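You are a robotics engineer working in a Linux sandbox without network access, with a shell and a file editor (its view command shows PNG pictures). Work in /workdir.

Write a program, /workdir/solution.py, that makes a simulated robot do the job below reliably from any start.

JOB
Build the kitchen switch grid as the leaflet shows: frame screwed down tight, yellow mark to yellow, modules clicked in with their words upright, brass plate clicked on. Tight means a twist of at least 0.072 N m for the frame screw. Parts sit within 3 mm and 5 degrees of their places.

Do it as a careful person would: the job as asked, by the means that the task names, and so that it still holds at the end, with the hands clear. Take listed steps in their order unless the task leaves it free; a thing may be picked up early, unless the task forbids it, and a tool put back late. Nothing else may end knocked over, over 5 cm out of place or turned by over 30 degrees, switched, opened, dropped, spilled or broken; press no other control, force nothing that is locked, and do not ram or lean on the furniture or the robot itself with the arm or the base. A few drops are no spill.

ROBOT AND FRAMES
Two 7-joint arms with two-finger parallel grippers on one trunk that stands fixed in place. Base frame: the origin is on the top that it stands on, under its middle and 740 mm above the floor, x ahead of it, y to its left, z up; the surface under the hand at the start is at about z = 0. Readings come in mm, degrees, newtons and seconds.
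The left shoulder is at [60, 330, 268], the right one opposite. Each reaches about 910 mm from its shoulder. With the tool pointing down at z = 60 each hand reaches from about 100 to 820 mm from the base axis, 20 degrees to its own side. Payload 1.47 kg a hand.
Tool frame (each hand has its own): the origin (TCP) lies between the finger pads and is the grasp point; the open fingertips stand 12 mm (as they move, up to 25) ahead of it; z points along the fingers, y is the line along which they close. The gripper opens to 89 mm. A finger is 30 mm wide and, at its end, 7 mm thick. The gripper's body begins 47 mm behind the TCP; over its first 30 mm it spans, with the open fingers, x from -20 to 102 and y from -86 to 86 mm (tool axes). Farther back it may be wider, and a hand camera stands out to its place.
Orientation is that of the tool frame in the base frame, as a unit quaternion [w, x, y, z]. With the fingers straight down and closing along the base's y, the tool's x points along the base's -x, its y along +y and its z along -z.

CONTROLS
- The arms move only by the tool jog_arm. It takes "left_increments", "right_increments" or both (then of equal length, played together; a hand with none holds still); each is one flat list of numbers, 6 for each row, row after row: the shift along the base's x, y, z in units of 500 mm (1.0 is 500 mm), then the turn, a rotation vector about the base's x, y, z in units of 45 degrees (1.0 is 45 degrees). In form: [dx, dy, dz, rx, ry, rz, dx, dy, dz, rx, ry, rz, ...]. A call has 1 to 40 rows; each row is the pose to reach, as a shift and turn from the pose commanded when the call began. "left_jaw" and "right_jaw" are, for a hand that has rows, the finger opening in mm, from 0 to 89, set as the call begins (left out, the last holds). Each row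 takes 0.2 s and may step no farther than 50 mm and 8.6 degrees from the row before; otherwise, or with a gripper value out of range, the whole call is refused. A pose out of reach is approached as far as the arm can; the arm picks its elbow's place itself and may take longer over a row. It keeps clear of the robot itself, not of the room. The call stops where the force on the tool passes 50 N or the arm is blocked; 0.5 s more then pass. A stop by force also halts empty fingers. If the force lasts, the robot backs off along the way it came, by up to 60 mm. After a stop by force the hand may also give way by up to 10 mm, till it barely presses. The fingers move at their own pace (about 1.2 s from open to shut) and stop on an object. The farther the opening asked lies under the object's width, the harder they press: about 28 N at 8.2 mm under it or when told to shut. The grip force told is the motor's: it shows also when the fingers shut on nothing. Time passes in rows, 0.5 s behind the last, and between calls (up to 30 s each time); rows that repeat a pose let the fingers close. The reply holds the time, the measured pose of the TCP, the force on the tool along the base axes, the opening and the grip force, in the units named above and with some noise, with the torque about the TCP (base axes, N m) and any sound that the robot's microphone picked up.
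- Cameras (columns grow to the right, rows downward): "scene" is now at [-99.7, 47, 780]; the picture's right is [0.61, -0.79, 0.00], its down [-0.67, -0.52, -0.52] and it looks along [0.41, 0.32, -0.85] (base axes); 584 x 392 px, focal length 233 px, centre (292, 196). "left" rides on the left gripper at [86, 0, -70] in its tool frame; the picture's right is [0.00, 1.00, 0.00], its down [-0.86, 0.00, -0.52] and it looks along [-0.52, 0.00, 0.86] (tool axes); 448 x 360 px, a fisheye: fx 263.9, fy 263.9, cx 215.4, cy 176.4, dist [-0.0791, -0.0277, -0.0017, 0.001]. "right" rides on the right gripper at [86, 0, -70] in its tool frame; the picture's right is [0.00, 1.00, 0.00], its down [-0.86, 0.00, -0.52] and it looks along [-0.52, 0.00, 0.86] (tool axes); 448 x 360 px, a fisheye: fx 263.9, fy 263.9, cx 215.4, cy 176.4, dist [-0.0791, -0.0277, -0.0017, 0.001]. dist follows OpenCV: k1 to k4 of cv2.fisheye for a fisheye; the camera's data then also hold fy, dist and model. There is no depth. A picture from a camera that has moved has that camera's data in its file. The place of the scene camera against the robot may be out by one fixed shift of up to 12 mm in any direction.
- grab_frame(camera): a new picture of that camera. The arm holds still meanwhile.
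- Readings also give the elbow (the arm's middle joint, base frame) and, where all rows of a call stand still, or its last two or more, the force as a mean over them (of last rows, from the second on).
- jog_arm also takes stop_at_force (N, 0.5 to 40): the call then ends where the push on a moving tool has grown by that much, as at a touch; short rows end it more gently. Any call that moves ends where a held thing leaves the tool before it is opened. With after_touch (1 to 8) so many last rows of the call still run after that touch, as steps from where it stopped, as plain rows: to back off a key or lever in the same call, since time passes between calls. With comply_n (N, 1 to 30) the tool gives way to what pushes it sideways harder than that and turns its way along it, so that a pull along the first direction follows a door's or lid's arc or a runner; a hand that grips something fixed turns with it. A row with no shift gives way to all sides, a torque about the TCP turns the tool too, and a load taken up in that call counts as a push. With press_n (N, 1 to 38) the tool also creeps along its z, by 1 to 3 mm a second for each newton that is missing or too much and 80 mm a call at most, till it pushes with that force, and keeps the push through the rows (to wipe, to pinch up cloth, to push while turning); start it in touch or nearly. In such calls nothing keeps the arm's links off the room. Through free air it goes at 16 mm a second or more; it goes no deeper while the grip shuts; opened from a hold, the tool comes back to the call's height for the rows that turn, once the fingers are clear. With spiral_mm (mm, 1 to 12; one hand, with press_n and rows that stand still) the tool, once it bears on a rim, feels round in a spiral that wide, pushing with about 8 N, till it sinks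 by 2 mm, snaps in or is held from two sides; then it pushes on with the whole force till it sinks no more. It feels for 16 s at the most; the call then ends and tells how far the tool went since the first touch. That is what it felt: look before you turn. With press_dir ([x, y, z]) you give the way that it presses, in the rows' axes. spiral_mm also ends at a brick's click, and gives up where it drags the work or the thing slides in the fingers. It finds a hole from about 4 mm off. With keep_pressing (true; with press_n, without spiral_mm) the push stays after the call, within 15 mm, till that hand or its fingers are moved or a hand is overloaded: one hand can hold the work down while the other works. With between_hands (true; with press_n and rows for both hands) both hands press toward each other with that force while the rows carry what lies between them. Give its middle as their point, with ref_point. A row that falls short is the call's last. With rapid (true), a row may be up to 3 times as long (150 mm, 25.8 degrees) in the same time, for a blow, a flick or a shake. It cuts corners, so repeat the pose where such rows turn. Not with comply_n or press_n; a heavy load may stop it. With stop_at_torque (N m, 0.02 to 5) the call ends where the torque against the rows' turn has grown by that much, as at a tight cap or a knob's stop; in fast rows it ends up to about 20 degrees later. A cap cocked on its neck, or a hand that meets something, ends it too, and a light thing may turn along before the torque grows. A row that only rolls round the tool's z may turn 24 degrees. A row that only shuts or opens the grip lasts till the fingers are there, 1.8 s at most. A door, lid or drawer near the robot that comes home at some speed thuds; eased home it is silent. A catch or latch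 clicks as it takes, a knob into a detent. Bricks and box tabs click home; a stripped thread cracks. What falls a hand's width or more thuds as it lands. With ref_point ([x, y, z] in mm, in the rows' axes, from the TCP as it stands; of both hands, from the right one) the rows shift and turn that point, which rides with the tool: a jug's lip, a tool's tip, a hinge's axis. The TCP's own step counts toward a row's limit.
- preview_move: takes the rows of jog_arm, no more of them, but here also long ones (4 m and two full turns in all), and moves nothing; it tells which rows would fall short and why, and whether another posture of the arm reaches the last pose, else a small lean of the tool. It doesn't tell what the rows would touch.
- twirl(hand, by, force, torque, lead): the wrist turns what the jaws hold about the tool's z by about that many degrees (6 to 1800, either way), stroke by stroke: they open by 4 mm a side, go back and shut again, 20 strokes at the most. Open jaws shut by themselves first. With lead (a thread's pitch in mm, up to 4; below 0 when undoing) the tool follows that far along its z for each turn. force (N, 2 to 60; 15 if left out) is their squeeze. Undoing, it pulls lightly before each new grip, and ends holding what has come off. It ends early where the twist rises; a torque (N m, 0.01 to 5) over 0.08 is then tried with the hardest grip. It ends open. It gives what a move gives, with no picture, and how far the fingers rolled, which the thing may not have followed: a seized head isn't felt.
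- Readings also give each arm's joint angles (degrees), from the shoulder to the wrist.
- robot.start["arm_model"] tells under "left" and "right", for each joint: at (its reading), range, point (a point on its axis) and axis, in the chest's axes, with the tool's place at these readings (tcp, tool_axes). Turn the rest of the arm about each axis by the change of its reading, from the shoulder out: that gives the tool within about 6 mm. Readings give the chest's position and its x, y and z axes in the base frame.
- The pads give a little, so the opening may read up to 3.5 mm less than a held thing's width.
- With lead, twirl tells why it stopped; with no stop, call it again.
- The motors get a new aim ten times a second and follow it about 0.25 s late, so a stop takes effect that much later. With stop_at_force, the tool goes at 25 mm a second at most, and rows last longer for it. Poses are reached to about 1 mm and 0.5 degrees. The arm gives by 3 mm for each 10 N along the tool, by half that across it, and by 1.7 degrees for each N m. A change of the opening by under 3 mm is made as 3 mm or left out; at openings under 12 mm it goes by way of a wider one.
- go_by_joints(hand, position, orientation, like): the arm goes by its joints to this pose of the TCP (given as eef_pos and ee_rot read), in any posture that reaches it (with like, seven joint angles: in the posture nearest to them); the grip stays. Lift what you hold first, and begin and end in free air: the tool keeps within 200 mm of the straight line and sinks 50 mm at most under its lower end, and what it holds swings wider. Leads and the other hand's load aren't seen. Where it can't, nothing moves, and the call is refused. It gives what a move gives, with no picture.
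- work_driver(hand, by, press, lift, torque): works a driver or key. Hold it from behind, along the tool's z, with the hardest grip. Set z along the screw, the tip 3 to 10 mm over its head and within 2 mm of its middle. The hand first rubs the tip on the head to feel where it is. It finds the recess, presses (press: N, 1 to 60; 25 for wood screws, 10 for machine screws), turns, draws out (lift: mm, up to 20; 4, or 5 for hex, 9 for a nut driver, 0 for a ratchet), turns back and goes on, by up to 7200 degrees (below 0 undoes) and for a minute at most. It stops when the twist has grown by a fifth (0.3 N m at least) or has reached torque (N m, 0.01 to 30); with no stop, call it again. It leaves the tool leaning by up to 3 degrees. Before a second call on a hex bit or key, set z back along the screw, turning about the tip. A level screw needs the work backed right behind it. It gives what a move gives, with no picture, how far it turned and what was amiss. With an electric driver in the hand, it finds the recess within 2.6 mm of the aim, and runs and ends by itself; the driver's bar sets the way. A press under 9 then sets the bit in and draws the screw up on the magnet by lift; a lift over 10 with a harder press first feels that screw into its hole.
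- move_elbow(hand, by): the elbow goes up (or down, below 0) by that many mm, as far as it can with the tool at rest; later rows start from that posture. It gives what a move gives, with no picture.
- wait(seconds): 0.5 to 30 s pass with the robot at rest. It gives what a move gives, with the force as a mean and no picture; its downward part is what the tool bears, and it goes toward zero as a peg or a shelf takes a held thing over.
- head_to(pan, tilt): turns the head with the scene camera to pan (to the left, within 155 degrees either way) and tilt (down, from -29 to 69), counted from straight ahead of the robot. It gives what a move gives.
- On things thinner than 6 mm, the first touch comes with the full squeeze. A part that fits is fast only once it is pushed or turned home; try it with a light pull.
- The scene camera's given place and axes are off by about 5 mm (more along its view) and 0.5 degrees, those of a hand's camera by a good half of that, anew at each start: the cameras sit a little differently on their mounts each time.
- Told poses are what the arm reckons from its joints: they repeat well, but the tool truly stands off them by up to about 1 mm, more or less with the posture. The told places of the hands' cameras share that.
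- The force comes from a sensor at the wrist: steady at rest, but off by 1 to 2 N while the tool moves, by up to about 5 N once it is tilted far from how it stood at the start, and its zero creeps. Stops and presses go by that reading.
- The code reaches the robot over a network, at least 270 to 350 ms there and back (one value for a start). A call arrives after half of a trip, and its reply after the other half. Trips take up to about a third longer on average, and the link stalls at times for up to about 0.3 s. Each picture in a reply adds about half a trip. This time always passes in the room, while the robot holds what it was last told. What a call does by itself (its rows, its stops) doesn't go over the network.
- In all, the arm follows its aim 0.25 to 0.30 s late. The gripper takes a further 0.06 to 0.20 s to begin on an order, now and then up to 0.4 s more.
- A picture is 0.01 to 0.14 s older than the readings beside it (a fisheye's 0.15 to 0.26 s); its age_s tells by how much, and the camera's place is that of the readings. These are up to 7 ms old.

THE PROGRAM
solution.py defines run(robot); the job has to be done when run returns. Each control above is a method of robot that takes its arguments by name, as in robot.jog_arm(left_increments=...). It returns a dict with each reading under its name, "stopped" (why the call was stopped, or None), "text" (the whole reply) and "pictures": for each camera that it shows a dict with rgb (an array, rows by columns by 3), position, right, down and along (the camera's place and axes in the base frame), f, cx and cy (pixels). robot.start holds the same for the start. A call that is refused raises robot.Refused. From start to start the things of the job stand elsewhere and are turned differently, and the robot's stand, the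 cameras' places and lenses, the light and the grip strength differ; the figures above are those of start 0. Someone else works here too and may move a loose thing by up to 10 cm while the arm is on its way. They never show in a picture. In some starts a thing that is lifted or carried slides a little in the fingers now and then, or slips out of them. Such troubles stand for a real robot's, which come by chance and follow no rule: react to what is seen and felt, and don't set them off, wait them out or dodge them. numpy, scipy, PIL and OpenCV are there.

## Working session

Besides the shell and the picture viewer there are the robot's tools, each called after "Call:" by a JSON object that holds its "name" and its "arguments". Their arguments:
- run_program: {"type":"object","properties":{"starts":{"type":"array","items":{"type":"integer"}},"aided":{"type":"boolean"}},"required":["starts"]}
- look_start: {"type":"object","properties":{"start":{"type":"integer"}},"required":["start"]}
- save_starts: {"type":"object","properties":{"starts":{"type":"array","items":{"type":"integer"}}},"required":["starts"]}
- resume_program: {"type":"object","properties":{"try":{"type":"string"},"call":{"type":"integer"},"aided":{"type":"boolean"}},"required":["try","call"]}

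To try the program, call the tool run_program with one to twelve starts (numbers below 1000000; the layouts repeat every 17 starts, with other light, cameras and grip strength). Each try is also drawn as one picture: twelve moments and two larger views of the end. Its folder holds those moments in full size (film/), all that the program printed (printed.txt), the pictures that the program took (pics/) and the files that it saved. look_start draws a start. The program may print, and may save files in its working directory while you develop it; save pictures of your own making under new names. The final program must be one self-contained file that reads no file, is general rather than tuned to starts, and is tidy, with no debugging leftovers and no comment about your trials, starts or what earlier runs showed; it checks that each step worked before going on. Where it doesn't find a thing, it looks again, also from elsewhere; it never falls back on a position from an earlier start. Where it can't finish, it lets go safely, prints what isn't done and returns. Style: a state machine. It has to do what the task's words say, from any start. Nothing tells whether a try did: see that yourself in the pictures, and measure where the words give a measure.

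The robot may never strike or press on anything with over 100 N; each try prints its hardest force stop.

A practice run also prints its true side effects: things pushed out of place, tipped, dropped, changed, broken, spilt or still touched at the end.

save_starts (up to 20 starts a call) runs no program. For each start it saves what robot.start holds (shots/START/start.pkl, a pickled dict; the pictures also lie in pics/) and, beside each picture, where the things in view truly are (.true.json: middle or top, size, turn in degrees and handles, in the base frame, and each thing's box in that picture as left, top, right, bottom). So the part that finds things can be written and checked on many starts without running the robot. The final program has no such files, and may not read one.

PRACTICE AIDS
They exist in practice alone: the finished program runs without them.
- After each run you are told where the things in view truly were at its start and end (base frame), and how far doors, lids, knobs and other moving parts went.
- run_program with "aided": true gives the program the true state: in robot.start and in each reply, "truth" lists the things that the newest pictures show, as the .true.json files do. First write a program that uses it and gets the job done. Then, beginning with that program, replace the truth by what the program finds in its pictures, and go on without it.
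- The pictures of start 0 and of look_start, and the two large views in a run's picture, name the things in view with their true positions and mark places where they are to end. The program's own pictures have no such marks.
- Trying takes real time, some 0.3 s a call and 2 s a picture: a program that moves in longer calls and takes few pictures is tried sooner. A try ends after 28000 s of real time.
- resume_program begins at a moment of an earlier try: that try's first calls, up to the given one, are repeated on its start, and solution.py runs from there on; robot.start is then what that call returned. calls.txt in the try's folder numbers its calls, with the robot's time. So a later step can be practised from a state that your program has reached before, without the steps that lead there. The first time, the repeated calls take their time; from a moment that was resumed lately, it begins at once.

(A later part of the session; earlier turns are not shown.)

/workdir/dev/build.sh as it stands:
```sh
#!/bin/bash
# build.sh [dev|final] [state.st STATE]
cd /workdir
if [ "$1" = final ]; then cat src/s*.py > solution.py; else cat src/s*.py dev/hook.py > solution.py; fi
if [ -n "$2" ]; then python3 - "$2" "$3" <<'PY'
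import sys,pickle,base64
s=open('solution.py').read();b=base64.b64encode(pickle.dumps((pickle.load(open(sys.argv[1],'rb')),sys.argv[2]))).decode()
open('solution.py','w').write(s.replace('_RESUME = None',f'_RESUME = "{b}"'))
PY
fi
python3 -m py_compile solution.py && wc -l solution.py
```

```bash
cd /workdir && cat src/s70*.py src/s80*.py; cat dev/hook.py; dev/build.sh dev
```

```text
# ---------------------------------------------------------------- fitting the parts

TIGHT = 0.2        # N m; well over the 0.072 that is asked and far from harming the thread
PITCH = 0.7        # of the screws
SNAPPED = 6.5      # a module that has not snapped in yet stands higher than this over its seat


class Fitter:
    """The steps of the leaflet, each for a thing that a hand holds end-on."""

    def __init__(self, rig, bench, hands):
        self.rig, self.bench, self.hands = rig, bench, hands

    def side_view(self, hand, point):
        """The other hand's picture of a point, taken across this hand's own line of sight."""
        other, own = OTHER[hand], heading(-self.rig.tool(hand)[:3, 0])
        self.rig.jaws(other, 89)
        runs = [[eye_on(point, distance, own + yaw, tilt)] for distance, tilt in ((250, 25), (300, 20), (340, 5))
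                for yaw in (90, -90, 65, -65, 115, -115, 40, -40, 140, -140)]
        try:
            self.rig.reach(other, runs, gap=25, together=True)
        except Refusal:
            return []
        return [self.bench.snap(other)]

    def come_over(self, thing, seat, above):
        """Carry a held thing to some way over its seat; gives the pose of the seat that suits the arm."""
        rig, bench, hand = self.rig, self.bench, thing.hand
        outward = bench.box[:3, 3] - rig.arms[hand].foot
        seats = sorted(bench.seats(thing.kind, seat), key=lambda T: -outward @ (T @ inverse(thing.in_hand))[:3, 0])
        runs = [[shift(z=z) @ T @ inverse(thing.in_hand) for z in (above + 35, -5)] for T in seats]
        if rig.postures(hand, runs, skip=bench.built())[1].max() <= 0:
            raise Askew(f'the {hand} hand cannot fit the {thing.name} from this grip')
        seat = seats[rig.reach(hand, runs, skip=bench.built())]
        rig.move(hand, shift(z=above + 6) @ seat @ inverse(thing.in_hand))
        return seat

    def line_up(self, thing, place, above):
        """Bring a held thing to hang right over its seat; gives the tool's pose that would seat it."""
        rig, bench, hand = self.rig, self.bench, thing.hand
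        seat = self.come_over(thing, place, above)
        goal = seat @ inverse(thing.in_hand)
        for _ in range(3):
            self.hands.check_hold(thing)
            views = [bench.snap(hand)] + self.side_view(hand, apply(seat, (0, 0, 15)))
            off = bench.measure_held(thing, views, True)[0]
            before, goal = goal, off @ seat @ inverse(thing.in_hand)
            if -goal[2, 2] < np.cos(np.radians(20)):
                raise Askew(f'the {thing.name} sits askew in the fingers')
            if not rig.allows(hand, shift(z=-12) @ goal):
                rig.park(OTHER[hand], rig.joints(hand))
            rig.move(hand, shift(z=above) @ goal, 10)
            if np.less(apart(before, goal), (4, 3)).all():
                break
        return goal

    def feel_in(self, thing, goal, force, inside, stuck):
        """Lower a thing to a touch; feel round if it then stands more than 'inside' over its seat."""
        rig, hand = self.rig, thing.hand
        rig.touch(hand, shift(z=-4) @ goal, 3, 1.5)
        if rig.over(hand, goal) > inside:
            rig.jog(hand, hold=2, press_n=force, spiral_mm=3, press_dir=[0, 0, -1])
        if rig.over(hand, goal) > stuck:
            rig.ease(hand)
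            self.hands.withdraw(hand, 40)
            raise Trouble(f'the {thing.name} does not go into its place')

    def click_home(self, hand, goal):
        """Press ever harder till it clicks, with all that the arm may give if need be."""
        rig = self.rig
        clicked = any(rig.press(hand, force, rows, give) for force, rows, give
                      in ((5, 3, 2), (14, 8, 2), (26, 8, 3), (38, 8, 3), (38, 8, 1.5)))
        for _ in range(0 if clicked else 3):
            reply = rig.jog(hand, rig.tool(hand) @ shift(z=1.2), hold=2, comply_n=2)
            clicked = clicks(reply)
            if clicked or reply['stopped']:
                break
        return clicked and rig.over(hand, goal) < SNAPPED

    def stand_over(self, point, opening, yaws, above=14):
        """Bring the nearer hand, empty, over a point of the assembly; gives it and its pose with the tips there."""
        rig, tips = self.rig, point + finger_reach(opening) * Z
        trouble = None
        for hand in sorted(HANDS, key=lambda h: np.linalg.norm(rig.tool(h)[:3, 3] - tips)):
            rig.jaws(hand, opening)
            goals = sorted((down(tips, yaw) for yaw in yaws), key=lambda T: apart(T, rig.tool(hand))[1])
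            try:
                goal = goals[rig.reach(hand, [[shift(z=35) @ T, T] for T in goals], skip=self.bench.built())]
                rig.move(hand, shift(z=above) @ goal)
                return hand, goal
            except Refusal as refusal:
                trouble = refusal
        raise trouble

    def frame(self, thing):
        hand = thing.hand
        self.feel_in(thing, self.line_up(thing, thing.seat, 20), 6, 2, 2.5)
        self.rig.ease(hand)
        self.hands.let_go(thing)
        self.hands.withdraw(hand, 110)
        self.bench.frame = self.bench.see_seated(thing, hand)
        self.bench.lay(thing, self.bench.frame)

    def screw(self, thing):
        """Feel the screw into its hole."""
        goal = self.line_up(thing, thing.seat, 27)
        self.feel_in(thing, goal, 3, 4.5, 12)
        self.rig.ease(thing.hand)
        self.bench.lay(thing, goal @ thing.in_hand)
        self.hands.let_go(thing, 20)

    def run_down(self, screw):
        """Turn a screw that stands in its hole down with the fingers."""
        rig = self.rig
        hand = min(HANDS, key=lambda h: np.linalg.norm(rig.tool(h)[:3, 3] - screw.last))

        def upright(position):
            return down(position, heading(-rig.tool(hand)[:3, 0]))

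        goal = upright(screw.pose[:3, 3] + finger_reach(20) * Z)
        if apart(goal, rig.tool(hand))[0] < 20:
            rig.move(hand, shift(z=8) @ goal, 3)
        else:
            hand, goal = self.stand_over(screw.pose[:3, 3], 20, range(0, 360, 45))
        rig.touch(hand, shift(z=-4) @ goal, 2, 1)
        goal = shift(z=rig.over(hand, goal)) @ goal
        rig.move(hand, shift(z=3) @ goal)
        if abs(rig.jaws(hand, 0) - screw.grip.width) > 2:
            rig.jaws(hand, 20)
            self.hands.withdraw(hand, 40)
            self.bench.forget(screw)
            raise Trouble(f'the {screw.name} does not stand in its hole')
        for lead in (PITCH, PITCH / 10, PITCH / 10, PITCH / 10):    # lower down the fingers would meet the frame
            why = rig.call('twirl', hand=hand, by=950, force=15, lead=lead)['stopped'] or ''
            rig.aim[hand] = rig.tool(hand)
            if any(float(twist) > 0.04 for twist in re.findall(r'([\d.]+) N m', why)):
                break
            rig.move(hand, upright(goal[:3, 3] + 1.3 * Z))
        self.hands.withdraw(hand, 40)

    def tighten(self, driver, screw):
        rig, hand = self.rig, driver.hand
        for _ in range(4):
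            goal = self.line_up(driver, np.add(screw.seat, (0, 0, 4)), 8)
            reply = rig.call('work_driver', hand=hand, by=2400, press=10, lift=4, torque=TIGHT)
            rig.aim[hand], low = rig.tool(hand), rig.over(hand, goal) < 2.5
            rig.move(hand, shift(z=30) @ rig.tool(hand), 10)
            if 'twist' in (reply['stopped'] or '') and low:
                return
        raise Trouble(f'the {screw.name} does not come tight')

    def module(self, thing):
        rig, hand = self.rig, thing.hand
        goal = self.line_up(thing, thing.seat, 28)
        if word_below(thing, self.bench.snap(hand), rig.tool(hand) @ thing.in_hand) < 0:
            thing.in_hand = thing.in_hand @ turn(Z, 180)
            self.hands.withdraw(hand, 35)
            goal = self.line_up(thing, thing.seat, 28)
        self.feel_in(thing, goal, 8, 18, 18)
        clicked = self.click_home(hand, goal)
        rig.ease(hand)
        if not clicked and not (rig.touch(hand, shift(z=8) @ rig.tool(hand), 4) and rig.over(hand, goal) < SNAPPED):
            self.hands.withdraw(hand, 40)
            raise Trouble(f'the {thing.name} does not click in')
        self.hands.let_go(thing, 42)
        self.bench.lay(thing, self.bench.seats(MODULE, thing.seat)[0])
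        self.hands.withdraw(hand)

    def plate(self, thing):
        """Let the plate down over the modules' heads."""
        hand = thing.hand
        goal = self.line_up(thing, thing.seat, 24)
        self.rig.touch(hand, goal, 3, 1)
        self.hands.let_go(thing, 44)
        self.bench.lay(thing, goal @ thing.in_hand)
        self.hands.withdraw(hand, 40)

    def press_plate(self, thing):
        """Push on the plate's middle with shut fingers; if it lies on the heads, drag and rub it into place first."""
        rig, lying = self.rig, flat(*thing.pose[:2, 3], heading(thing.pose[:3, 0]))
        seat = min(self.bench.seats(PLATE, thing.seat), key=lambda T: apart(T, lying)[1])
        lying[2, 3] = seat[2, 3]
        hand, start = self.stand_over(lying[:3, 3], 0, heading(lying[:3, 0]) + np.array([0, 180]), 22)
        goal = seat @ inverse(lying) @ start
        self.bench.forget(thing)
        rig.touch(hand, shift(z=-2) @ start, 3, 1)
        rig.press(hand, 4, 3)
        if rig.over(hand, goal) > 4:
            rig.jog(hand, shift(z=rig.over(hand, goal)) @ goal, 1.5, 2, press_n=5)
        for radius in (1.0, 2.0, 3.0):
            if rig.over(hand, goal) > 4:
                rig.rub(hand, radius, 5)
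        clicked = rig.over(hand, goal) < 4 and self.click_home(hand, goal)
        self.hands.withdraw(hand, 110)
        if not clicked:
            raise Trouble('the plate does not click on')
        self.bench.lay(thing, self.bench.see_seated(thing, hand))


# ---------------------------------------------------------------- the state machine

class State(Enum):
    FIND_BOX = auto()
    SURVEY = auto()
    NEXT = auto()
    FIND = auto()
    PICK = auto()
    HAND_OVER = auto()
    SHIFT = auto()
    RAKE = auto()
    FIT = auto()
    SECURE = auto()
    PUT_BACK = auto()
    RECOVER = auto()
    GIVE_UP = auto()
    CLEAR = auto()
    END = auto()


MOST_TROUBLES, MOST_TURNS = 16, 70     # in one step of the leaflet


class Job:
    """Each state is a method that does its part, checks it and names the next state."""

    def __init__(self, robot):
        self.rig = Rig(robot)
        self.things = leaflet_steps()
        self.bench = Bench(self.rig, self.things)
        self.hands = Hands(self.rig, self.bench)
        self.fitter = Fitter(self.rig, self.bench, self.hands)
        self.thing = self.trouble = None
        self.troubles, self.turns, self.surveyed, self.tight = 0, 0, False, []

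    def run(self, state=State.FIND_BOX):
        while state is not State.END:
            try:
                state = getattr(self, state.name.lower())()
            except Trouble as trouble:
                print(f'{state.name}: {trouble}')
                self.trouble, self.troubles = trouble, self.troubles + 1
                state = {State.GIVE_UP: State.CLEAR, State.CLEAR: State.END}.get(
                    state, State.RECOVER if self.troubles < MOST_TROUBLES else State.GIVE_UP)
        self.report()

    def report(self):
        undone = [f'{thing.name} not fitted' for thing in self.things if not thing.done and thing.kind is not DRIVER]
        undone += [f'{thing.name} not tight' for thing in self.things if thing.kind is SCREW and thing not in self.tight]
        undone += [f'{thing.name} not put back' for thing in self.things if thing.kind is DRIVER and self.astray(thing)]
        print('Not done: ' + ', '.join(undone) if undone else 'The switch grid is built.')

    @staticmethod
    def astray(tool):
        if tool.home is None or tool.pose is None:
            return tool.home is not None
        return np.linalg.norm(tool.last - apply(tool.home, (0, 0, tool.kind.middle))) > 30 \
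            or tool.pose[:3, 2] @ tool.home[:3, 2] < np.cos(np.radians(15))

    def find_box(self):
        for pan, tilt in ((None, None), (0, 58), (35, 58), (-35, 58), (0, 40)):
            if pan is not None:
                self.rig.call('head_to', pan=pan, tilt=tilt)
            if self.bench.spot_box(self.bench.snap('scene')):
                return State.SURVEY
        raise Trouble('the box and the leaflet are not in sight')

    def survey(self):
        bench, views = self.bench, []
        for hand in HANDS:
            ahead = heading(bench.box[:3, 3] - self.rig.arms[hand].foot)
            for yaw, tilt in ((-110, 0), (-30, -5), (40, 5), (110, -10)):
                views += bench.look(apply(bench.box, (0, 0, 45)), 215, tilt, (ahead + yaw, ahead + 0.7 * yaw), (hand,))
        views += bench.sweep()
        bench.calibrate(views)
        bench.survey(views)
        self.surveyed = True
        return State.NEXT

    def next(self):
        """Choose what to do from how the first unfinished thing lies or is held."""
        thing = next((thing for thing in self.things
                      if not thing.done or thing.kind is DRIVER and self.astray(thing)), None)
        if thing is not self.thing:
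            self.thing, self.troubles, self.turns = thing, 0, 0
        self.turns += 1
        if thing is None:
            return State.CLEAR
        if self.turns > MOST_TURNS:
            return State.GIVE_UP
        if thing.hand is None:
            if thing.pose is not None and thing.rest is None:
                return State.SECURE
            if thing.pose is None:
                return State.FIND
            return State.RAKE if thing.tries_at(thing.last) % 3 == 2 else State.PICK
        if thing.grip.use == 'shift':
            return State.SHIFT
        if thing.grip.use == 'pass':
            return State.PUT_BACK if thing.done else State.HAND_OVER
        return State.HAND_OVER if thing.done else State.FIT

    def find(self):
        thing = self.thing
        self.bench.find(thing)
        if thing.kind is PLATE and np.linalg.norm(thing.last - apply(self.bench.frame, thing.seat)) < 45:
            thing.rest = None    # it lies on the modules, from where it is pushed into place
        return State.NEXT

    def pick(self):
        self.hands.pick(self.thing)
        return State.NEXT

    def hand_over(self):
        self.hands.hand_over(self.thing)
        return State.NEXT

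    def shift(self):
        self.hands.set_aside(self.thing)
        return State.NEXT

    def rake(self):
        thing = self.thing
        thing.home = thing.pose if thing.home is None else thing.home
        thing.tries += (thing.last,)
        if thing.kind not in (FRAME, PLATE):
            self.hands.rake(thing)
        self.bench.forget(thing)
        return State.NEXT

    def fit(self):
        thing, fitter = self.thing, self.fitter
        if thing.kind is DRIVER:
            for screw in self.things:
                if screw.kind is SCREW and screw not in self.tight:
                    fitter.tighten(thing, screw)
                    self.tight.append(screw)
        else:
            {FRAME: fitter.frame, SCREW: fitter.screw, MODULE: fitter.module, PLATE: fitter.plate}[thing.kind](thing)
        thing.done = thing.kind not in (SCREW, PLATE)
        return State.NEXT

    def secure(self):
        """Fasten a screw or the plate, which the hand has only put in place."""
        (self.fitter.run_down if self.thing.kind is SCREW else self.fitter.press_plate)(self.thing)
        self.thing.done = True
        return State.NEXT

    def put_back(self):
        self.hands.put_back(self.thing)
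        return State.NEXT

    def recover(self):
        """Get the hands free, and see whether the thing is still in them."""
        rig, thing = self.rig, self.thing
        if not self.surveyed:
            return State.FIND_BOX
        rig.call('wait', seconds=0.5)
        thing.misses += 1
        if thing.hand and not self.hands.holds(thing):
            self.hands.let_go(thing)
        for hand in HANDS:
            rig.ease(hand)
            rig.aim[hand] = rig.tool(hand)
            if min(rig.room_gap(hand, None)[0], rig.arm_gap(hand, None)[0]) < 12:
                rig.jog(hand, rig.tool(hand) @ shift(z=-45), 15)
        if thing.hand and (isinstance(self.trouble, Askew) or thing.misses % 3 == 0):
            return State.SHIFT
        if thing.rest and thing.doubted(thing.last):
            self.bench.forget(thing)
        elif isinstance(self.trouble, HemmedIn):
            return State.RAKE
        return State.NEXT

    def give_up(self):
        """Put down what is held."""
        if self.thing and self.hands.holds(self.thing):
            self.hands.set_aside(self.thing)
        return State.CLEAR

    def clear(self):
        for hand in HANDS:
            self.rig.park(hand, self.rig.joints(OTHER[hand]))
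        return State.END


def run(robot):
    Job(robot).run()


# ---- development hooks (never part of the final program)
import pickle as _pk, time as _time, traceback as _tb, base64 as _b64
_log = open('log.txt', 'w')
_S = dict(n=0, job=None, truth={}, k=0)
def _say(*a):
    print(*a, file=_log, flush=True)
def _r(v, d=1): return np.round(np.asarray(v, float), d).tolist()
def _err(A, B):
    D = inverse(B) @ A; return _r(np.r_[D[:3, 3], np.degrees(Rotation.from_matrix(D[:3, :3]).as_rotvec())])
_call = Rig.call
def _call2(self, control, **k):
    try: r = _call(self, control, **k)
    except Trouble as e:
        _say('   REFUSED', control, e); raise
    _S['n'] += 1
    if control == 'preview_move':
        _say(f"  {_S['n']} preview", r['text'][:200]); return r
    if control == 'grab_frame':
        _S['truth'] = r.get('truth'); return r
    h = k.get('hand') or ('left' if 'left_increments' in k else 'right')
    o = {a: (round(b, 2) if isinstance(b, float) else b) for a, b in k.items() if a not in ('hand', 'position', 'orientation', 'like') and 'incr' not in a}
    if h + '_increments' in k: o['d'] = _r(np.array(k[h + '_increments'][-6:]) * [500, 500, 500, 45, 45, 45])
    extra = [l for l in r['text'].split('\n') if not l.startswith(('left_', 'right_', 'chest', 'head', 't:', 'stopped', 'truth', 'stops so', 'left joints', 'right joints'))]
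    _say(f"  {_S['n']} t{r['t']:.0f} {control[:5]} {h[0]}", o, _r(r[h + '_eef_pos']), 'F', r[h + '_force'], 'Tz', r[h + '_ft_torque'][2], 'w', r[h + '_grip_width'], (r['stopped'] or '')[:110], *([_r(r[h + '_joint angles'], 0)] if control == 'twirl' else []), ' '.join(extra)[:260])
    return r
Rig.call = _call2
def _state(job):
    ts = job.things; ks = lambda t: (t.kind.rests.index(t.rest) if t.rest in t.kind.rests else None)
    return dict(things=[dict(pose=t.pose, rest=ks(t), last=t.last, home=t.home, hand=t.hand, in_hand=t.in_hand, done=t.done,
                             grip=t.grip and dict(vars(t.grip))) for t in ts], boxes=job.rig.room.boxes, mounts=dict(job.rig.mounts),
                camera_shift=job.rig.camera_shift, aim=dict(job.rig.aim), load=dict(job.rig.load), box=job.bench.box, leaflet=job.bench.leaflet,
                frame=job.bench.frame, tight=[ts.index(t) for t in job.tight], cur=ts.index(job.thing) if job.thing else None,
                arms={h: vars(a) for h, a in job.rig.arms.items()},
                read={k: v for k, v in job.rig.now.items() if k not in ('pictures', 'text', 'truth', 'arm_model')})
def _restore(job, d):
    for t, e in zip(job.things, d['things']):
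        vars(t).update(e); t.rest = None if e['rest'] is None else t.kind.rests[e['rest']]; t.grip = e['grip'] and Grip(**e['grip'])
    rig, b = job.rig, job.bench
    rig.room.boxes = d['boxes']; rig.mounts.update(d['mounts']); rig.camera_shift = d['camera_shift']; rig.aim = dict(d['aim']); rig.load = dict(d['load'])
    for h in HANDS: vars(rig.arms[h]).update(d['arms'][h])
    b.box, b.leaflet, b.frame = d['box'], d['leaflet'], d['frame']; job.tight = [job.things[i] for i in d['tight']]
    job.thing = None if d['cur'] is None else job.things[d['cur']]; job.surveyed = True
_snap = Bench.snap
def _snap2(self, camera):
    pic = self.rig.call('grab_frame', camera=camera)['pictures'][camera]
    d = dict(pic); d.update(cam=camera, truth=_S['truth'], state=_state(_S['job'])); d['read'] = d['state']['read']
    _pk.dump(d, open(f"v{_S['n']:04d}_{_S['tag']}.pkl", 'wb')); _say(f"  {_S['n']} snap {camera}")
    return View(self.rig, camera, pic)
Bench.snap = _snap2
def _wrap_state(name):
    f = getattr(Job, name)
    def g(self):
        _S['job'], _S['tag'] = self, name + ('_' + self.thing.name.replace(' ', '') if self.thing else '')
        if name != 'next':
            _say(f"== {_S['tag']} call {_S['n']} cpu {_time.process_time():.0f}")
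            _pk.dump(_state(self), open(f"s{_S['n']:04d}_{_S['tag']}.st", 'wb'))
        try: return f(self)
        except Trouble as e:
            _say('!! TROUBLE', type(e).__name__, e); raise
        except Exception:
            _say(_tb.format_exc()); print(_tb.format_exc()[-500:]); return State.END
    setattr(Job, name, g)
for _s in State:
    if _s is not State.END: _wrap_state(_s.name.lower())
_settle = Bench.settle
def _settle2(self, thing, views, point, *a):
    r = _settle(self, thing, views, point, *a); kind = thing.kind
    if self.things[0].home is not None or len(views) == 1: _say('   settle', round(r[0], 2), 'rest', kind.rests.index(r[2]), _r(apply(r[1], (0, 0, kind.middle)) - point), round(heading((r[1] @ inverse(r[2].pose))[:3, 0])))
    return r
Bench.settle = _settle2
_mh = Bench.measure_held
def _mh2(self, thing, views, over):
    before = thing.in_hand; r = _mh(self, thing, views, over); tool = views[0].tools[thing.hand]; T = tool @ thing.in_hand
    p = thing.grip.tool
    _say('   held', 'vs nominal', _err(thing.in_hand @ p, pose()), 'change', _err(thing.in_hand, before), 'offs', [_r(apply(o, T[:3, 3]) - T[:3, 3]) + [round(heading(o[:3, 0]), 2)] for o in r],
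         'like', [round(float(likeness(thing.kind.shape, [v], o @ inverse(r[0]) @ T)[0]), 2) for v, o in zip(views, r)])
    return r
Bench.measure_held = _mh2
_wb = word_below
def word_below(*a):
    r = _wb(*a); _say('   word', round(float(r), 2)); return r
_pick = Hands.hover
def _hover(self, thing):
    h, g, l = _pick(self, thing); T = thing.pose @ g.tool
    _say('   grip', h, g.use, g.width, g.opening, 'lean', round(float(np.degrees(np.arccos(min(1, -T[2, 2]))))), _r(thing.last), l); return h, g, l
Hands.hover = _hover
_RESUME = None
def run(robot):
    if _RESUME:
        d, first = _pk.loads(_b64.b64decode(_RESUME))
        class _Arm(Arm):
            def __init__(self, *a): self.foot = np.zeros(3)
        globals()['Arm'] = _Arm
        st = robot.start; st.setdefault('arm_model', dict.fromkeys(HANDS))
        for k, v in d['read'].items(): st.setdefault(k, v)
        pics = st.setdefault('pictures', {})
        for h in HANDS: pics.setdefault(h, dict(right=X, down=Y, along=Z, position=X))
        job = Job(robot); _restore(job, d)
        if first.endswith('!'):
            t0, nx = job.thing, job.next
            job.next = lambda: State.END if t0.hand and t0.grip.use == 'fit' and _S['n'] > 3 else nx()
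        job.run(State[first.rstrip('!')])
    else:
        job = Job(robot); job.run()
    print('sim', job.rig.now['t'], 'calls', _S['n'])
2241 solution.py
```

Call:
{"name": "run_program", "arguments": {"starts": [100,101,102,103,104,105,106,107,108,109]}}

```text
start 100: the program ran to its end; ended at 1370 s after 493 calls; force stops 0; side effects: none; picture: runs/038_start100/film.png
truly, at the start (base frame, mm): grid frame middle [221.0, 478.0, 28.0], turned -70.0 degrees; frame screw middle [331.0, -29.0, 3.0], turned -77.0 degrees; frame screw middle [255.0, -124.0, 4.0], turned 164.0 degrees; oven switch middle [499.0, 118.0, 13.0], turned 82.0 degrees; hob switch middle [180.0, 92.0, 13.0], turned -23.0 degrees; fridge switch middle [121.0, -1.0, 13.0], turned 112.0 degrees; neon indicator middle [483.0, -71.0, 13.0], turned 51.0 degrees; fuse module middle [262.0, 57.0, 12.0], turned 101.0 degrees; fuse module middle [431.0, 109.0, 13.0], turned 81.0 degrees; brass cover plate middle [473.0, 491.0, 27.0], turned -73.0 degrees; batten rest middle [473.0, 491.0, 11.0], turned -73.0 degrees; screw block middle [415.0, 35.0, 10.0], turned -90.0 degrees; leaflet middle [643.0, 137.0, 133.0], turned -91.0 degrees; batten rest middle [221.0, 478.0, 11.0], turned -70.0 degrees; cross screwdriver middle [347.0, -169.0, 15.0], turned -1.0 degrees
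truly, at the end (base frame, mm): grid frame middle [340.0, 250.0, 56.0], turned -90.0 degrees; oven switch middle [371.0, 281.0, 59.0], turned -90.0 degrees; hob switch middle [370.0, 250.0, 59.0], turned -90.0 degrees; fridge switch middle [371.0, 219.0, 60.0], turned -90.0 degrees; neon indicator middle [309.0, 281.0, 60.0], turned -90.0 degrees; fuse module middle [309.0, 250.0, 58.0], turned -90.0 degrees; fuse module middle [309.0, 219.0, 58.0], turned -90.0 degrees; brass cover plate middle [340.0, 250.0, 67.0], turned -90.0 degrees; leaflet middle [643.0, 137.0, 133.0], turned -91.0 degrees; batten rest middle [473.0, 491.0, 11.0], turned -73.0 degrees; screw block middle [415.0, 35.0, 10.0], turned -90.0 degrees; batten rest middle [221.0, 478.0, 11.0], turned -70.0 degrees; cross screwdriver middle [348.0, -166.0, 15.0], turned -1.0 degrees
The switch grid is built.
sim 1370.3 calls 491

start 101: the program ran to its end; ended at 1551 s after 518 calls; force stops 0; side effects: none; picture: runs/038_start101/film.png
truly, at the start (base frame, mm): grid frame middle [190.0, 140.0, 28.0], turned -59.0 degrees; frame screw middle [217.0, -159.0, 3.0], turned -145.0 degrees; frame screw middle [464.0, -392.0, 3.0], turned 2.0 degrees; oven switch middle [498.0, -164.0, 13.0], turned 4.0 degrees; hob switch middle [347.0, -209.0, 13.0], turned 5.0 degrees; fridge switch middle [146.0, -137.0, 13.0], turned -40.0 degrees; neon indicator middle [271.0, -369.0, 13.0], turned -97.0 degrees; fuse module middle [201.0, -325.0, 12.0], turned 75.0 degrees; fuse module middle [342.0, -288.0, 12.0], turned 47.0 degrees; brass cover plate middle [503.0, 188.0, 27.0], turned -99.0 degrees; leaflet middle [647.0, -172.0, 133.0], turned -89.0 degrees; batten rest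 middle [503.0, 188.0, 11.0], turned -99.0 degrees; screw block middle [415.0, -265.0, 10.0], turned -90.0 degrees; cross screwdriver middle [237.0, -454.0, 15.0], turned 1.0 degrees; batten rest middle [190.0, 140.0, 11.0], turned -59.0 degrees
truly, at the end (base frame, mm): grid frame middle [340.0, -50.0, 56.0], turned -90.0 degrees; oven switch middle [371.0, -19.0, 60.0], turned -90.0 degrees; hob switch middle [371.0, -50.0, 59.0], turned -90.0 degrees; fridge switch middle [372.0, -81.0, 59.0], turned -89.0 degrees; neon indicator middle [309.0, -19.0, 59.0], turned -90.0 degrees; fuse module middle [310.0, -81.0, 58.0], turned -89.0 degrees; fuse module middle [309.0, -50.0, 58.0], turned -90.0 degrees; brass cover plate middle [340.0, -50.0, 67.0], turned -90.0 degrees; cross screwdriver middle [240.0, -454.0, 15.0], turned 0.0 degrees; screw block middle [415.0, -265.0, 10.0], turned -90.0 degrees; masking tape middle [690.0, 530.0, 13.0], turned -90.0 degrees; batten rest middle [503.0, 188.0, 11.0], turned -99.0 degrees
PICK: the fingers land on something at the right screw
PICK: the fingers land on something at the right screw
The switch grid is built.
sim 1550.7 calls 516

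start 102: the program ran to its end; ended at 1563 s after 526 calls; force stops 0; side effects: none; picture: runs/038_start102/film.png
truly, at the start (base frame, mm): grid frame middle [177.0, 540.0, 28.0], turned -102.0 degrees; frame screw middle [140.0, -25.0, 3.0], turned -170.0 degrees; frame screw middle [233.0, -42.0, 4.0], turned -74.0 degrees; oven switch middle [17.0, 103.0, 13.0], turned 91.0 degrees; hob switch middle [424.0, 45.0, 13.0], turned 67.0 degrees; fridge switch middle [245.0, 136.0, 13.0], turned -172.0 degrees; neon indicator middle [257.0, 56.0, 13.0], turned 88.0 degrees; fuse module middle [171.0, 68.0, 12.0], turned -62.0 degrees; fuse module middle [102.0, 175.0, 12.0], turned 57.0 degrees; brass cover plate middle [426.0, 553.0, 27.0], turned -61.0 degrees; leaflet middle [573.0, 217.0, 133.0], turned -89.0 degrees; screw block middle [365.0, 85.0, 10.0], turned -90.0 degrees; batten rest middle [426.0, 553.0, 11.0], turned -61.0 degrees; cross screwdriver middle [303.0, -129.0, 15.0], turned -23.0 degrees; batten rest middle [177.0, 540.0, 11.0], turned -102.0 degrees
truly, at the end (base frame, mm): grid frame middle [291.0, 300.0, 56.0], turned -90.0 degrees; oven switch middle [321.0, 331.0, 59.0], turned -90.0 degrees; hob switch middle [322.0, 300.0, 59.0], turned -90.0 degrees; fridge switch middle [322.0, 269.0, 59.0], turned -90.0 degrees; neon indicator middle [260.0, 331.0, 59.0], turned -90.0 degrees; fuse module middle [260.0, 269.0, 58.0], turned -90.0 degrees; fuse module middle [260.0, 300.0, 58.0], turned -90.0 degrees; brass cover plate middle [291.0, 300.0, 67.0], turned -90.0 degrees; batten rest middle [427.0, 553.0, 11.0], turned -62.0 degrees; batten rest middle [177.0, 540.0, 11.0], turned -102.0 degrees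; leaflet middle [573.0, 217.0, 133.0], turned -89.0 degrees
HAND_OVER: the left arm was stopped on its way: stopped (left hand): the held thing left the tool; the commanded pose is now the measured one
PICK: the left hand was stopped: stopped in row 5 (left hand): the held thing left the tool; the commanded pose is now the measured one
The switch grid is built.
sim 1562.5 calls 526

start 103: the program ran to its end; ended at 1326 s after 487 calls; force stops 0; side effects: none; picture: runs/038_start103/film.png
truly, at the start (base frame, mm): grid frame middle [241.0, 287.0, 28.0], turned -120.0 degrees; frame screw middle [501.0, 34.0, 3.0], turned -77.0 degrees; frame screw middle [517.0, -137.0, 3.0], turned 74.0 degrees; oven switch middle [350.0, -153.0, 13.0], turned 166.0 degrees; hob switch middle [193.0, -143.0, 13.0], turned 61.0 degrees; fridge switch middle [274.0, -203.0, 13.0], turned 59.0 degrees; neon indicator middle [124.0, -232.0, 13.0], turned -4.0 degrees; fuse module middle [146.0, 70.0, 12.0], turned 107.0 degrees; fuse module middle [163.0, 138.0, 12.0], turned -167.0 degrees; brass cover plate middle [505.0, 286.0, 27.0], turned -80.0 degrees; screw block middle [415.0, -165.0, 10.0], turned -90.0 degrees; leaflet middle [655.0, -104.0, 133.0], turned -91.0 degrees; batten rest middle [241.0, 287.0, 11.0], turned -120.0 degrees; batten rest middle [505.0, 286.0, 11.0], turned -80.0 degrees; cross screwdriver middle [266.0, -390.0, 15.0], turned 17.0 degrees
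truly, at the end (base frame, mm): grid frame middle [340.0, 50.0, 56.0], turned -90.0 degrees; oven switch middle [371.0, 82.0, 60.0], turned -90.0 degrees; hob switch middle [371.0, 51.0, 59.0], turned -90.0 degrees; fridge switch middle [371.0, 20.0, 59.0], turned -90.0 degrees; neon indicator middle [309.0, 81.0, 60.0], turned -90.0 degrees; fuse module middle [309.0, 19.0, 58.0], turned -90.0 degrees; fuse module middle [309.0, 50.0, 58.0], turned -90.0 degrees; brass cover plate middle [340.0, 50.0, 67.0], turned -90.0 degrees; cross screwdriver middle [266.0, -389.0, 15.0], turned 17.0 degrees; batten rest middle [241.0, 287.0, 11.0], turned -120.0 degrees; batten rest middle [505.0, 286.0, 11.0], turned -80.0 degrees; screw block middle [415.0, -165.0, 10.0], turned -90.0 degrees; masking tape middle [690.0, 630.0, 13.0], turned -90.0 degrees
PICK: the fingers close to 0.0 mm on the left screw
PICK: the left screw is not where it was
The switch grid is built.
sim 1325.9 calls 486

start 104: the program ran to its end; ended at 1536 s after 511 calls; force stops 0; side effects: none; picture: runs/038_start104/film.png
truly, at the start (base frame, mm): grid frame middle [300.0, 282.0, 28.0], turned -114.0 degrees; frame screw middle [303.0, -154.0, 3.0], turned 179.0 degrees; frame screw middle [389.0, 153.0, 3.0], turned -94.0 degrees; oven switch middle [213.0, -13.0, 13.0], turned -20.0 degrees; hob switch middle [498.0, -16.0, 13.0], turned 71.0 degrees; fridge switch middle [346.0, -225.0, 13.0], turned 94.0 degrees; neon indicator middle [218.0, -300.0, 13.0], turned -73.0 degrees; fuse module middle [198.0, -93.0, 12.0], turned 7.0 degrees; fuse module middle [479.0, -83.0, 12.0], turned -50.0 degrees; brass cover plate middle [527.0, 239.0, 27.0],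 turned -80.0 degrees; batten rest middle [527.0, 239.0, 11.0], turned -80.0 degrees; batten rest middle [300.0, 282.0, 11.0], turned -114.0 degrees; screw block middle [415.0, -215.0, 10.0], turned -90.0 degrees; leaflet middle [647.0, -139.0, 133.0], turned -92.0 degrees; cross screwdriver middle [345.0, -422.0, 15.0], turned -35.0 degrees
truly, at the end (base frame, mm): grid frame middle [340.0, 0.0, 56.0], turned -90.0 degrees; oven switch middle [371.0, 32.0, 59.0], turned -90.0 degrees; hob switch middle [371.0, 1.0, 59.0], turned -90.0 degrees; fridge switch middle [371.0, -30.0, 59.0], turned -90.0 degrees; neon indicator middle [309.0, 31.0, 59.0], turned -90.0 degrees; fuse module middle [309.0, 0.0, 58.0], turned -90.0 degrees; fuse module middle [310.0, -31.0, 58.0], turned -90.0 degrees; brass cover plate middle [340.0, 0.0, 67.0], turned -90.0 degrees; cross screwdriver middle [347.0, -422.0, 15.0], turned -35.0 degrees; batten rest middle [300.0, 282.0, 11.0], turned -114.0 degrees; screw block middle [415.0, -215.0, 10.0], turned -90.0 degrees; batten rest middle [527.0, 239.0, 11.0], turned -80.0 degrees; masking tape middle [690.0, 580.0, 13.0], turned -90.0 degrees
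PICK: the right hand was stopped: stopped in row 6 (right hand): the held thing left the tool; the commanded pose is now the measured one
The switch grid is built.
sim 1536.2 calls 511

start 105: the program ran to its end; ended at 1521 s after 523 calls; force stops 0; side effects: none; picture: runs/038_start105/film.png
truly, at the start (base frame, mm): grid frame middle [295.0, 185.0, 28.0], turned -117.0 degrees; frame screw middle [352.0, -349.0, 3.0], turned -22.0 degrees; frame screw middle [470.0, -345.0, 3.0], turned -160.0 degrees; oven switch middle [119.0, -220.0, 13.0], turned -55.0 degrees; hob switch middle [140.0, -140.0, 13.0], turned -61.0 degrees; fridge switch middle [256.0, -220.0, 13.0], turned -121.0 degrees; neon indicator middle [434.0, -395.0, 13.0], turned -4.0 degrees; fuse module middle [189.0, -230.0, 12.0], turned 169.0 degrees; fuse module middle [476.0, 44.0, 12.0], turned 19.0 degrees; brass cover plate middle [542.0, 188.0, 27.0], turned -73.0 degrees; screw block middle [415.0, -265.0, 10.0], turned -90.0 degrees; leaflet middle [661.0, -199.0, 133.0], turned -89.0 degrees; batten rest middle [295.0, 185.0, 11.0], turned -117.0 degrees; batten rest middle [542.0, 188.0, 11.0], turned -73.0 degrees; cross screwdriver middle [209.0, -463.0, 15.0], turned -30.0 degrees
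truly, at the end (base frame, mm): grid frame middle [341.0, -51.0, 56.0], turned -90.0 degrees; oven switch middle [372.0, -20.0, 59.0], turned -90.0 degrees; hob switch middle [372.0, -51.0, 59.0], turned -90.0 degrees; fridge switch middle [372.0, -82.0, 60.0], turned -90.0 degrees; neon indicator middle [310.0, -20.0, 59.0], turned -90.0 degrees; fuse module middle [310.0, -51.0, 58.0], turned -90.0 degrees; fuse module middle [310.0, -82.0, 58.0], turned -90.0 degrees; brass cover plate middle [341.0, -51.0, 67.0], turned -90.0 degrees; cross screwdriver middle [210.0, -464.0, 15.0], turned -31.0 degrees; screw block middle [415.0, -265.0, 10.0], turned -90.0 degrees; masking tape middle [690.0, 530.0, 13.0], turned -90.0 degrees; batten rest middle [295.0, 185.0, 11.0], turned -117.0 degrees
The switch grid is built.
sim 1521.1 calls 517

start 106: the program ran to its end; ended at 2224 s after 987 calls; force stops 0; side effects: none; picture: runs/038_start106/film.png
truly, at the start (base frame, mm): grid frame middle [189.0, 181.0, 28.0], turned -119.0 degrees; frame screw middle [217.0, -218.0, 3.0], turned 123.0 degrees; frame screw middle [478.0, -253.0, 3.0], turned -82.0 degrees; oven switch middle [205.0, -380.0, 13.0], turned -44.0 degrees; hob switch middle [211.0, -295.0, 13.0], turned 102.0 degrees; fridge switch middle [321.0, -303.0, 13.0], turned 70.0 degrees; neon indicator middle [480.0, -137.0, 13.0], turned -56.0 degrees; fuse module middle [344.0, -232.0, 12.0], turned 89.0 degrees; fuse module middle [213.0, -21.0, 12.0], turned 137.0 degrees; brass cover plate middle [489.0, 228.0, 27.0], turned -79.0 degrees; leaflet middle [625.0, -170.0, 133.0], turned -91.0 degrees; screw block middle [415.0, -265.0, 10.0], turned -90.0 degrees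; cross screwdriver middle [383.0, -470.0, 15.0], turned -29.0 degrees; batten rest middle [489.0, 228.0, 11.0], turned -79.0 degrees; batten rest middle [189.0, 181.0, 11.0], turned -119.0 degrees
truly, at the end (base frame, mm): grid frame middle [340.0, -49.0, 56.0], turned -90.0 degrees; frame screw middle [289.0, -37.0, 24.0], turned -28.0 degrees; frame screw middle [478.0, -253.0, 3.0], turned -82.0 degrees; oven switch middle [205.0, -380.0, 13.0], turned -44.0 degrees; hob switch middle [211.0, -295.0, 13.0], turned 102.0 degrees; fridge switch middle [321.0, -303.0, 13.0], turned 70.0 degrees; neon indicator middle [471.0, -66.0, 13.0], turned -16.0 degrees; fuse module middle [344.0, -232.0, 12.0], turned 89.0 degrees; fuse module middle [213.0, -21.0, 12.0], turned 137.0 degrees; brass cover plate middle [489.0, 228.0, 27.0], turned -79.0 degrees; cross screwdriver middle [383.0, -470.0, 15.0], turned -29.0 degrees; screw block middle [415.0, -265.0, 10.0], turned -90.0 degrees; batten rest middle [489.0, 228.0, 11.0], turned -79.0 degrees; masking tape middle [690.0, 530.0, 13.0], turned -90.0 degrees
HAND_OVER: the left arm was stopped on its way: stopped (left hand): the held thing left the tool; the commanded pose is now the measured one
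PICK: no hand gets at the left screw
PICK: the left screw is not where it was
PICK: the fingers land on something at the left screw
PICK: no hand gets at the left screw
PICK: no hand gets at the left screw
PICK: no hand gets at the left screw
PICK: no hand gets at the left screw
FIND: the left screw is nowhere to be seen
FIND: the left screw is nowhere to be seen
FIND: the left screw is nowhere to be seen
FIND: the left screw is nowhere to be seen
PICK: the fingers close to 0.0 mm on the left screw
PICK: the left screw is not where it was
FIND: the left screw is nowhere to be seen
PICK: the fingers land on something at the left screw
Not done: left screw not fitted, right screw not fitted, oven switch not fitted, hob switch not fitted, fridge switch not fitted, neon not fitted, middle fuse not fitted, right fuse not fitted, brass plate not fitted, left screw not tight, right screw not tight
sim 2223.9 calls 903

start 107: the program ran to its end; ended at 1517 s after 536 calls; force stops 0; side effects: none; picture: runs/038_start107/film.png
truly, at the start (base frame, mm): grid frame middle [253.0, 316.0, 28.0], turned -113.0 degrees; frame screw middle [439.0, -92.0, 3.0], turned -55.0 degrees; frame screw middle [349.0, -263.0, 3.0], turned -51.0 degrees; oven switch middle [493.0, -20.0, 13.0], turned -158.0 degrees; hob switch middle [132.0, 109.0, 13.0], turned 146.0 degrees; fridge switch middle [279.0, -246.0, 13.0], turned 176.0 degrees; neon indicator middle [103.0, -35.0, 13.0], turned -170.0 degrees; fuse module middle [170.0, -18.0, 12.0], turned -80.0 degrees; fuse module middle [497.0, -173.0, 12.0], turned -17.0 degrees; brass cover plate middle [460.0, 328.0, 27.0], turned -87.0 degrees; screw block middle [415.0, -165.0, 10.0], turned -90.0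 degrees; cross screwdriver middle [370.0, -345.0, 15.0], turned -13.0 degrees; leaflet middle [648.0, -138.0, 133.0], turned -88.0 degrees; batten rest middle [460.0, 328.0, 11.0], turned -87.0 degrees; batten rest middle [253.0, 316.0, 11.0], turned -113.0 degrees
truly, at the end (base frame, mm): grid frame middle [341.0, 50.0, 56.0], turned -90.0 degrees; oven switch middle [372.0, 81.0, 60.0], turned -90.0 degrees; hob switch middle [372.0, 50.0, 59.0], turned -90.0 degrees; fridge switch middle [372.0, 19.0, 59.0], turned -90.0 degrees; neon indicator middle [310.0, 81.0, 59.0], turned -90.0 degrees; fuse module middle [310.0, 50.0, 58.0], turned -90.0 degrees; fuse module middle [310.0, 19.0, 58.0], turned -90.0 degrees; brass cover plate middle [341.0, 50.0, 67.0], turned -90.0 degrees; cross screwdriver middle [371.0, -344.0, 15.0], turned -13.0 degrees; batten rest middle [460.0, 328.0, 11.0], turned -87.0 degrees; batten rest middle [253.0, 316.0, 11.0], turned -113.0 degrees; screw block middle [415.0, -165.0, 10.0], turned -90.0 degrees; masking tape middle [690.0, 630.0, 13.0], turned -90.0 degrees
PICK: the right screw is not where it was
PICK: the fingers land on something at the hob switch
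PICK: the hob switch is not where it was
The switch grid is built.
sim 1516.6 calls 535

start 108: the program ran to its end; ended at 1349 s after 492 calls; force stops 0; side effects: none; picture: runs/038_start108/film.png
truly, at the start (base frame, mm): grid frame middle [227.0, 267.0, 28.0], turned -115.0 degrees; frame screw middle [270.0, -315.0, 3.0], turned -144.0 degrees; frame screw middle [130.0, -243.0, 3.0], turned 84.0 degrees; oven switch middle [222.0, -82.0, 13.0], turned -85.0 degrees; hob switch middle [156.0, -148.0, 13.0], turned 134.0 degrees; fridge switch middle [168.0, 41.0, 13.0], turned 27.0 degrees; neon indicator middle [337.0, -149.0, 13.0], turned -94.0 degrees; fuse module middle [397.0, -246.0, 12.0], turned 163.0 degrees; fuse module middle [491.0, 29.0, 12.0], turned -157.0 degrees; brass cover plate middle [475.0, 320.0, 27.0], turned -68.0 degrees; screw block middle [415.0, -165.0, 10.0], turned -90.0 degrees; cross screwdriver middle [335.0, -373.0, 15.0], turned 9.0 degrees; leaflet middle [638.0, -50.0, 133.0], turned -90.0 degrees; batten rest middle [227.0, 267.0, 11.0], turned -115.0 degrees; batten rest middle [475.0, 320.0, 11.0], turned -68.0 degrees
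truly, at the end (base frame, mm): grid frame middle [341.0, 50.0, 56.0], turned -90.0 degrees; oven switch middle [372.0, 81.0, 60.0], turned -90.0 degrees; hob switch middle [372.0, 50.0, 59.0], turned -90.0 degrees; fridge switch middle [372.0, 19.0, 59.0], turned -90.0 degrees; neon indicator middle [310.0, 81.0, 59.0], turned -90.0 degrees; fuse module middle [310.0, 19.0, 58.0], turned -90.0 degrees; fuse module middle [310.0, 50.0, 58.0], turned -90.0 degrees; brass cover plate middle [341.0, 50.0, 67.0], turned -90.0 degrees; cross screwdriver middle [334.0, -372.0, 15.0], turned 8.0 degrees; batten rest middle [476.0, 321.0, 11.0], turned -68.0 degrees; batten rest middle [227.0, 267.0, 11.0], turned -115.0 degrees; screw block middle [415.0, -165.0, 10.0], turned -90.0 degrees; masking tape middle [690.0, 630.0, 13.0], turned -90.0 degrees
PICK: the right fuse is not where it was
PICK: the left hand was stopped: stopped in row 6 (left hand): the held thing left the tool; the commanded pose is now the measured one
The switch grid is built.
sim 1348.5 calls 491

start 109: the program ran to its end; ended at 1694 s after 557 calls; force stops 0; side effects: none; picture: runs/038_start109/film.png
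truly, at the start (base frame, mm): grid frame middle [226.0, 159.0, 28.0], turned -66.0 degrees; frame screw middle [492.0, -103.0, 3.0], turned -78.0 degrees; frame screw middle [162.0, -33.0, 3.0], turned -165.0 degrees; oven switch middle [486.0, -268.0, 13.0], turned -26.0 degrees; hob switch middle [334.0, -221.0, 13.0], turned -50.0 degrees; fridge switch middle [121.0, -123.0, 13.0], turned -2.0 degrees; neon indicator middle [179.0, -452.0, 13.0], turned -150.0 degrees; fuse module middle [234.0, -328.0, 12.0], turned -19.0 degrees; fuse module middle [485.0, -189.0, 12.0], turned -158.0 degrees; brass cover plate middle [481.0, 226.0, 27.0], turned -118.0 degrees; leaflet middle [628.0, -141.0, 133.0], turned -91.0 degrees; batten rest middle [481.0, 226.0, 11.0], turned -118.0 degrees; screw block middle [415.0, -265.0, 10.0], turned -90.0 degrees; cross screwdriver middle [429.0, -447.0, 15.0], turned -30.0 degrees; batten rest middle [226.0, 159.0, 11.0], turned -66.0 degrees
truly, at the end (base frame, mm): grid frame middle [341.0, -49.0, 56.0], turned -90.0 degrees; oven switch middle [372.0, -18.0, 59.0], turned -90.0 degrees; hob switch middle [372.0, -49.0, 59.0], turned -90.0 degrees; fridge switch middle [372.0, -80.0, 59.0], turned -90.0 degrees; neon indicator middle [310.0, -18.0, 59.0], turned -90.0 degrees; fuse module middle [310.0, -81.0, 58.0], turned -90.0 degrees; fuse module middle [310.0, -49.0, 58.0], turned -90.0 degrees; brass cover plate middle [341.0, -49.0, 67.0], turned -90.0 degrees; cross screwdriver middle [429.0, -443.0, 15.0], turned -31.0 degrees; screw block middle [415.0, -265.0, 10.0], turned -90.0 degrees; batten rest middle [481.0, 226.0, 11.0], turned -118.0 degrees; masking tape middle [690.0, 530.0, 13.0], turned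 -90.0 degrees
PICK: the right hand was stopped: stopped in row 5 (right hand): the held thing left the tool; the commanded pose is now the measured one
HAND_OVER: the left arm was stopped on its way: stopped (left hand): the held thing left the tool; the commanded pose is now the measured one
The switch grid is built.
sim 1693.7 calls 557
```

```bash
cd /workdir && cat dev/ov.sh dev/lg.sh && ls runs/038_start106 | head -5 && dev/ov.sh 038_start106 | head -80
```

```text
#!/bin/bash
# overview of states
grep "^==\|^!!\|^##" /workdir/runs/$1/log.txt | grep -v "== recover" | sed -e 's/ cpu.*//' -e 's/== //' -e 's/ call / /' -e 's/!! TROUBLE [A-Za-z]* /!/' -e 's/\.[0-9]\([],]\)/\1/g' | awk -v a=${2:-0} -v b=${3:-99999} '{ if ($1 !~ /^[!#]/) n=$2; if (n>=a && n<=b) printf "%s; ", substr($0,1,48) }'; echo
#!/bin/bash
# lg.sh run from to
sed -e 's/joints allow a turn.*//' -e "s/'//g" -e 's/stopped (\(left\|right\) hand): /ST:/' -e 's/; the commanded pose is now the measured one//' -e 's/\.0\([],]\)/\1/g' -e 's/, /,/g' /workdir/runs/$1/log.txt | awk -v a=$2 -v b=$3 '{ if ($1 ~ /^[0-9]+$/) n=$1; if (n>=a && n<=b) print }' | sed -e "s/stops so far.*//" | grep -v "^ *[0-9]* t[0-9]* go_by.* w [0-9.]* *$" | cut -c1-${4:-230}
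calls.txt
film
film.png
log.txt
pics
find_box 0; survey 1; pick_frame 44; fit_frame 53; pick_leftscrew 66; hand_over_leftscrew 76; !the left arm was stopped on its way: stopped (l; find_leftscrew 80; pick_leftscrew 171; !no hand gets at the left screw; rake_leftscrew 172; find_leftscrew 179; pick_leftscrew 187; !the left screw is not where it was; find_leftscrew 198; pick_leftscrew 215; !the fingers land on something at the left screw; rake_leftscrew 229; find_leftscrew 237; pick_leftscrew 290; !no hand gets at the left screw; rake_leftscrew 291; find_leftscrew 291; rake_leftscrew 295; find_leftscrew 295; pick_leftscrew 299; !no hand gets at the left screw; find_leftscrew 300; pick_leftscrew 373; !no hand gets at the left screw; rake_leftscrew 374; find_leftscrew 374; pick_leftscrew 378; !no hand gets at the left screw; find_leftscrew 379; !the left screw is nowhere to be seen; find_leftscrew 456; !the left screw is nowhere to be seen; find_leftscrew 554; !the left screw is nowhere to be seen; find_leftscrew 652; !the left screw is nowhere to be seen; find_leftscrew 753; pick_leftscrew 762; !the fingers close to 0.0 mm on the left screw; pick_leftscrew 773; !the left screw is not where it was; find_leftscrew 779; !the left screw is nowhere to be seen; find_leftscrew 878; pick_leftscrew 887; !the fingers land on something at the left screw; give_up_leftscrew 902; clear_leftscrew 902; 
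```

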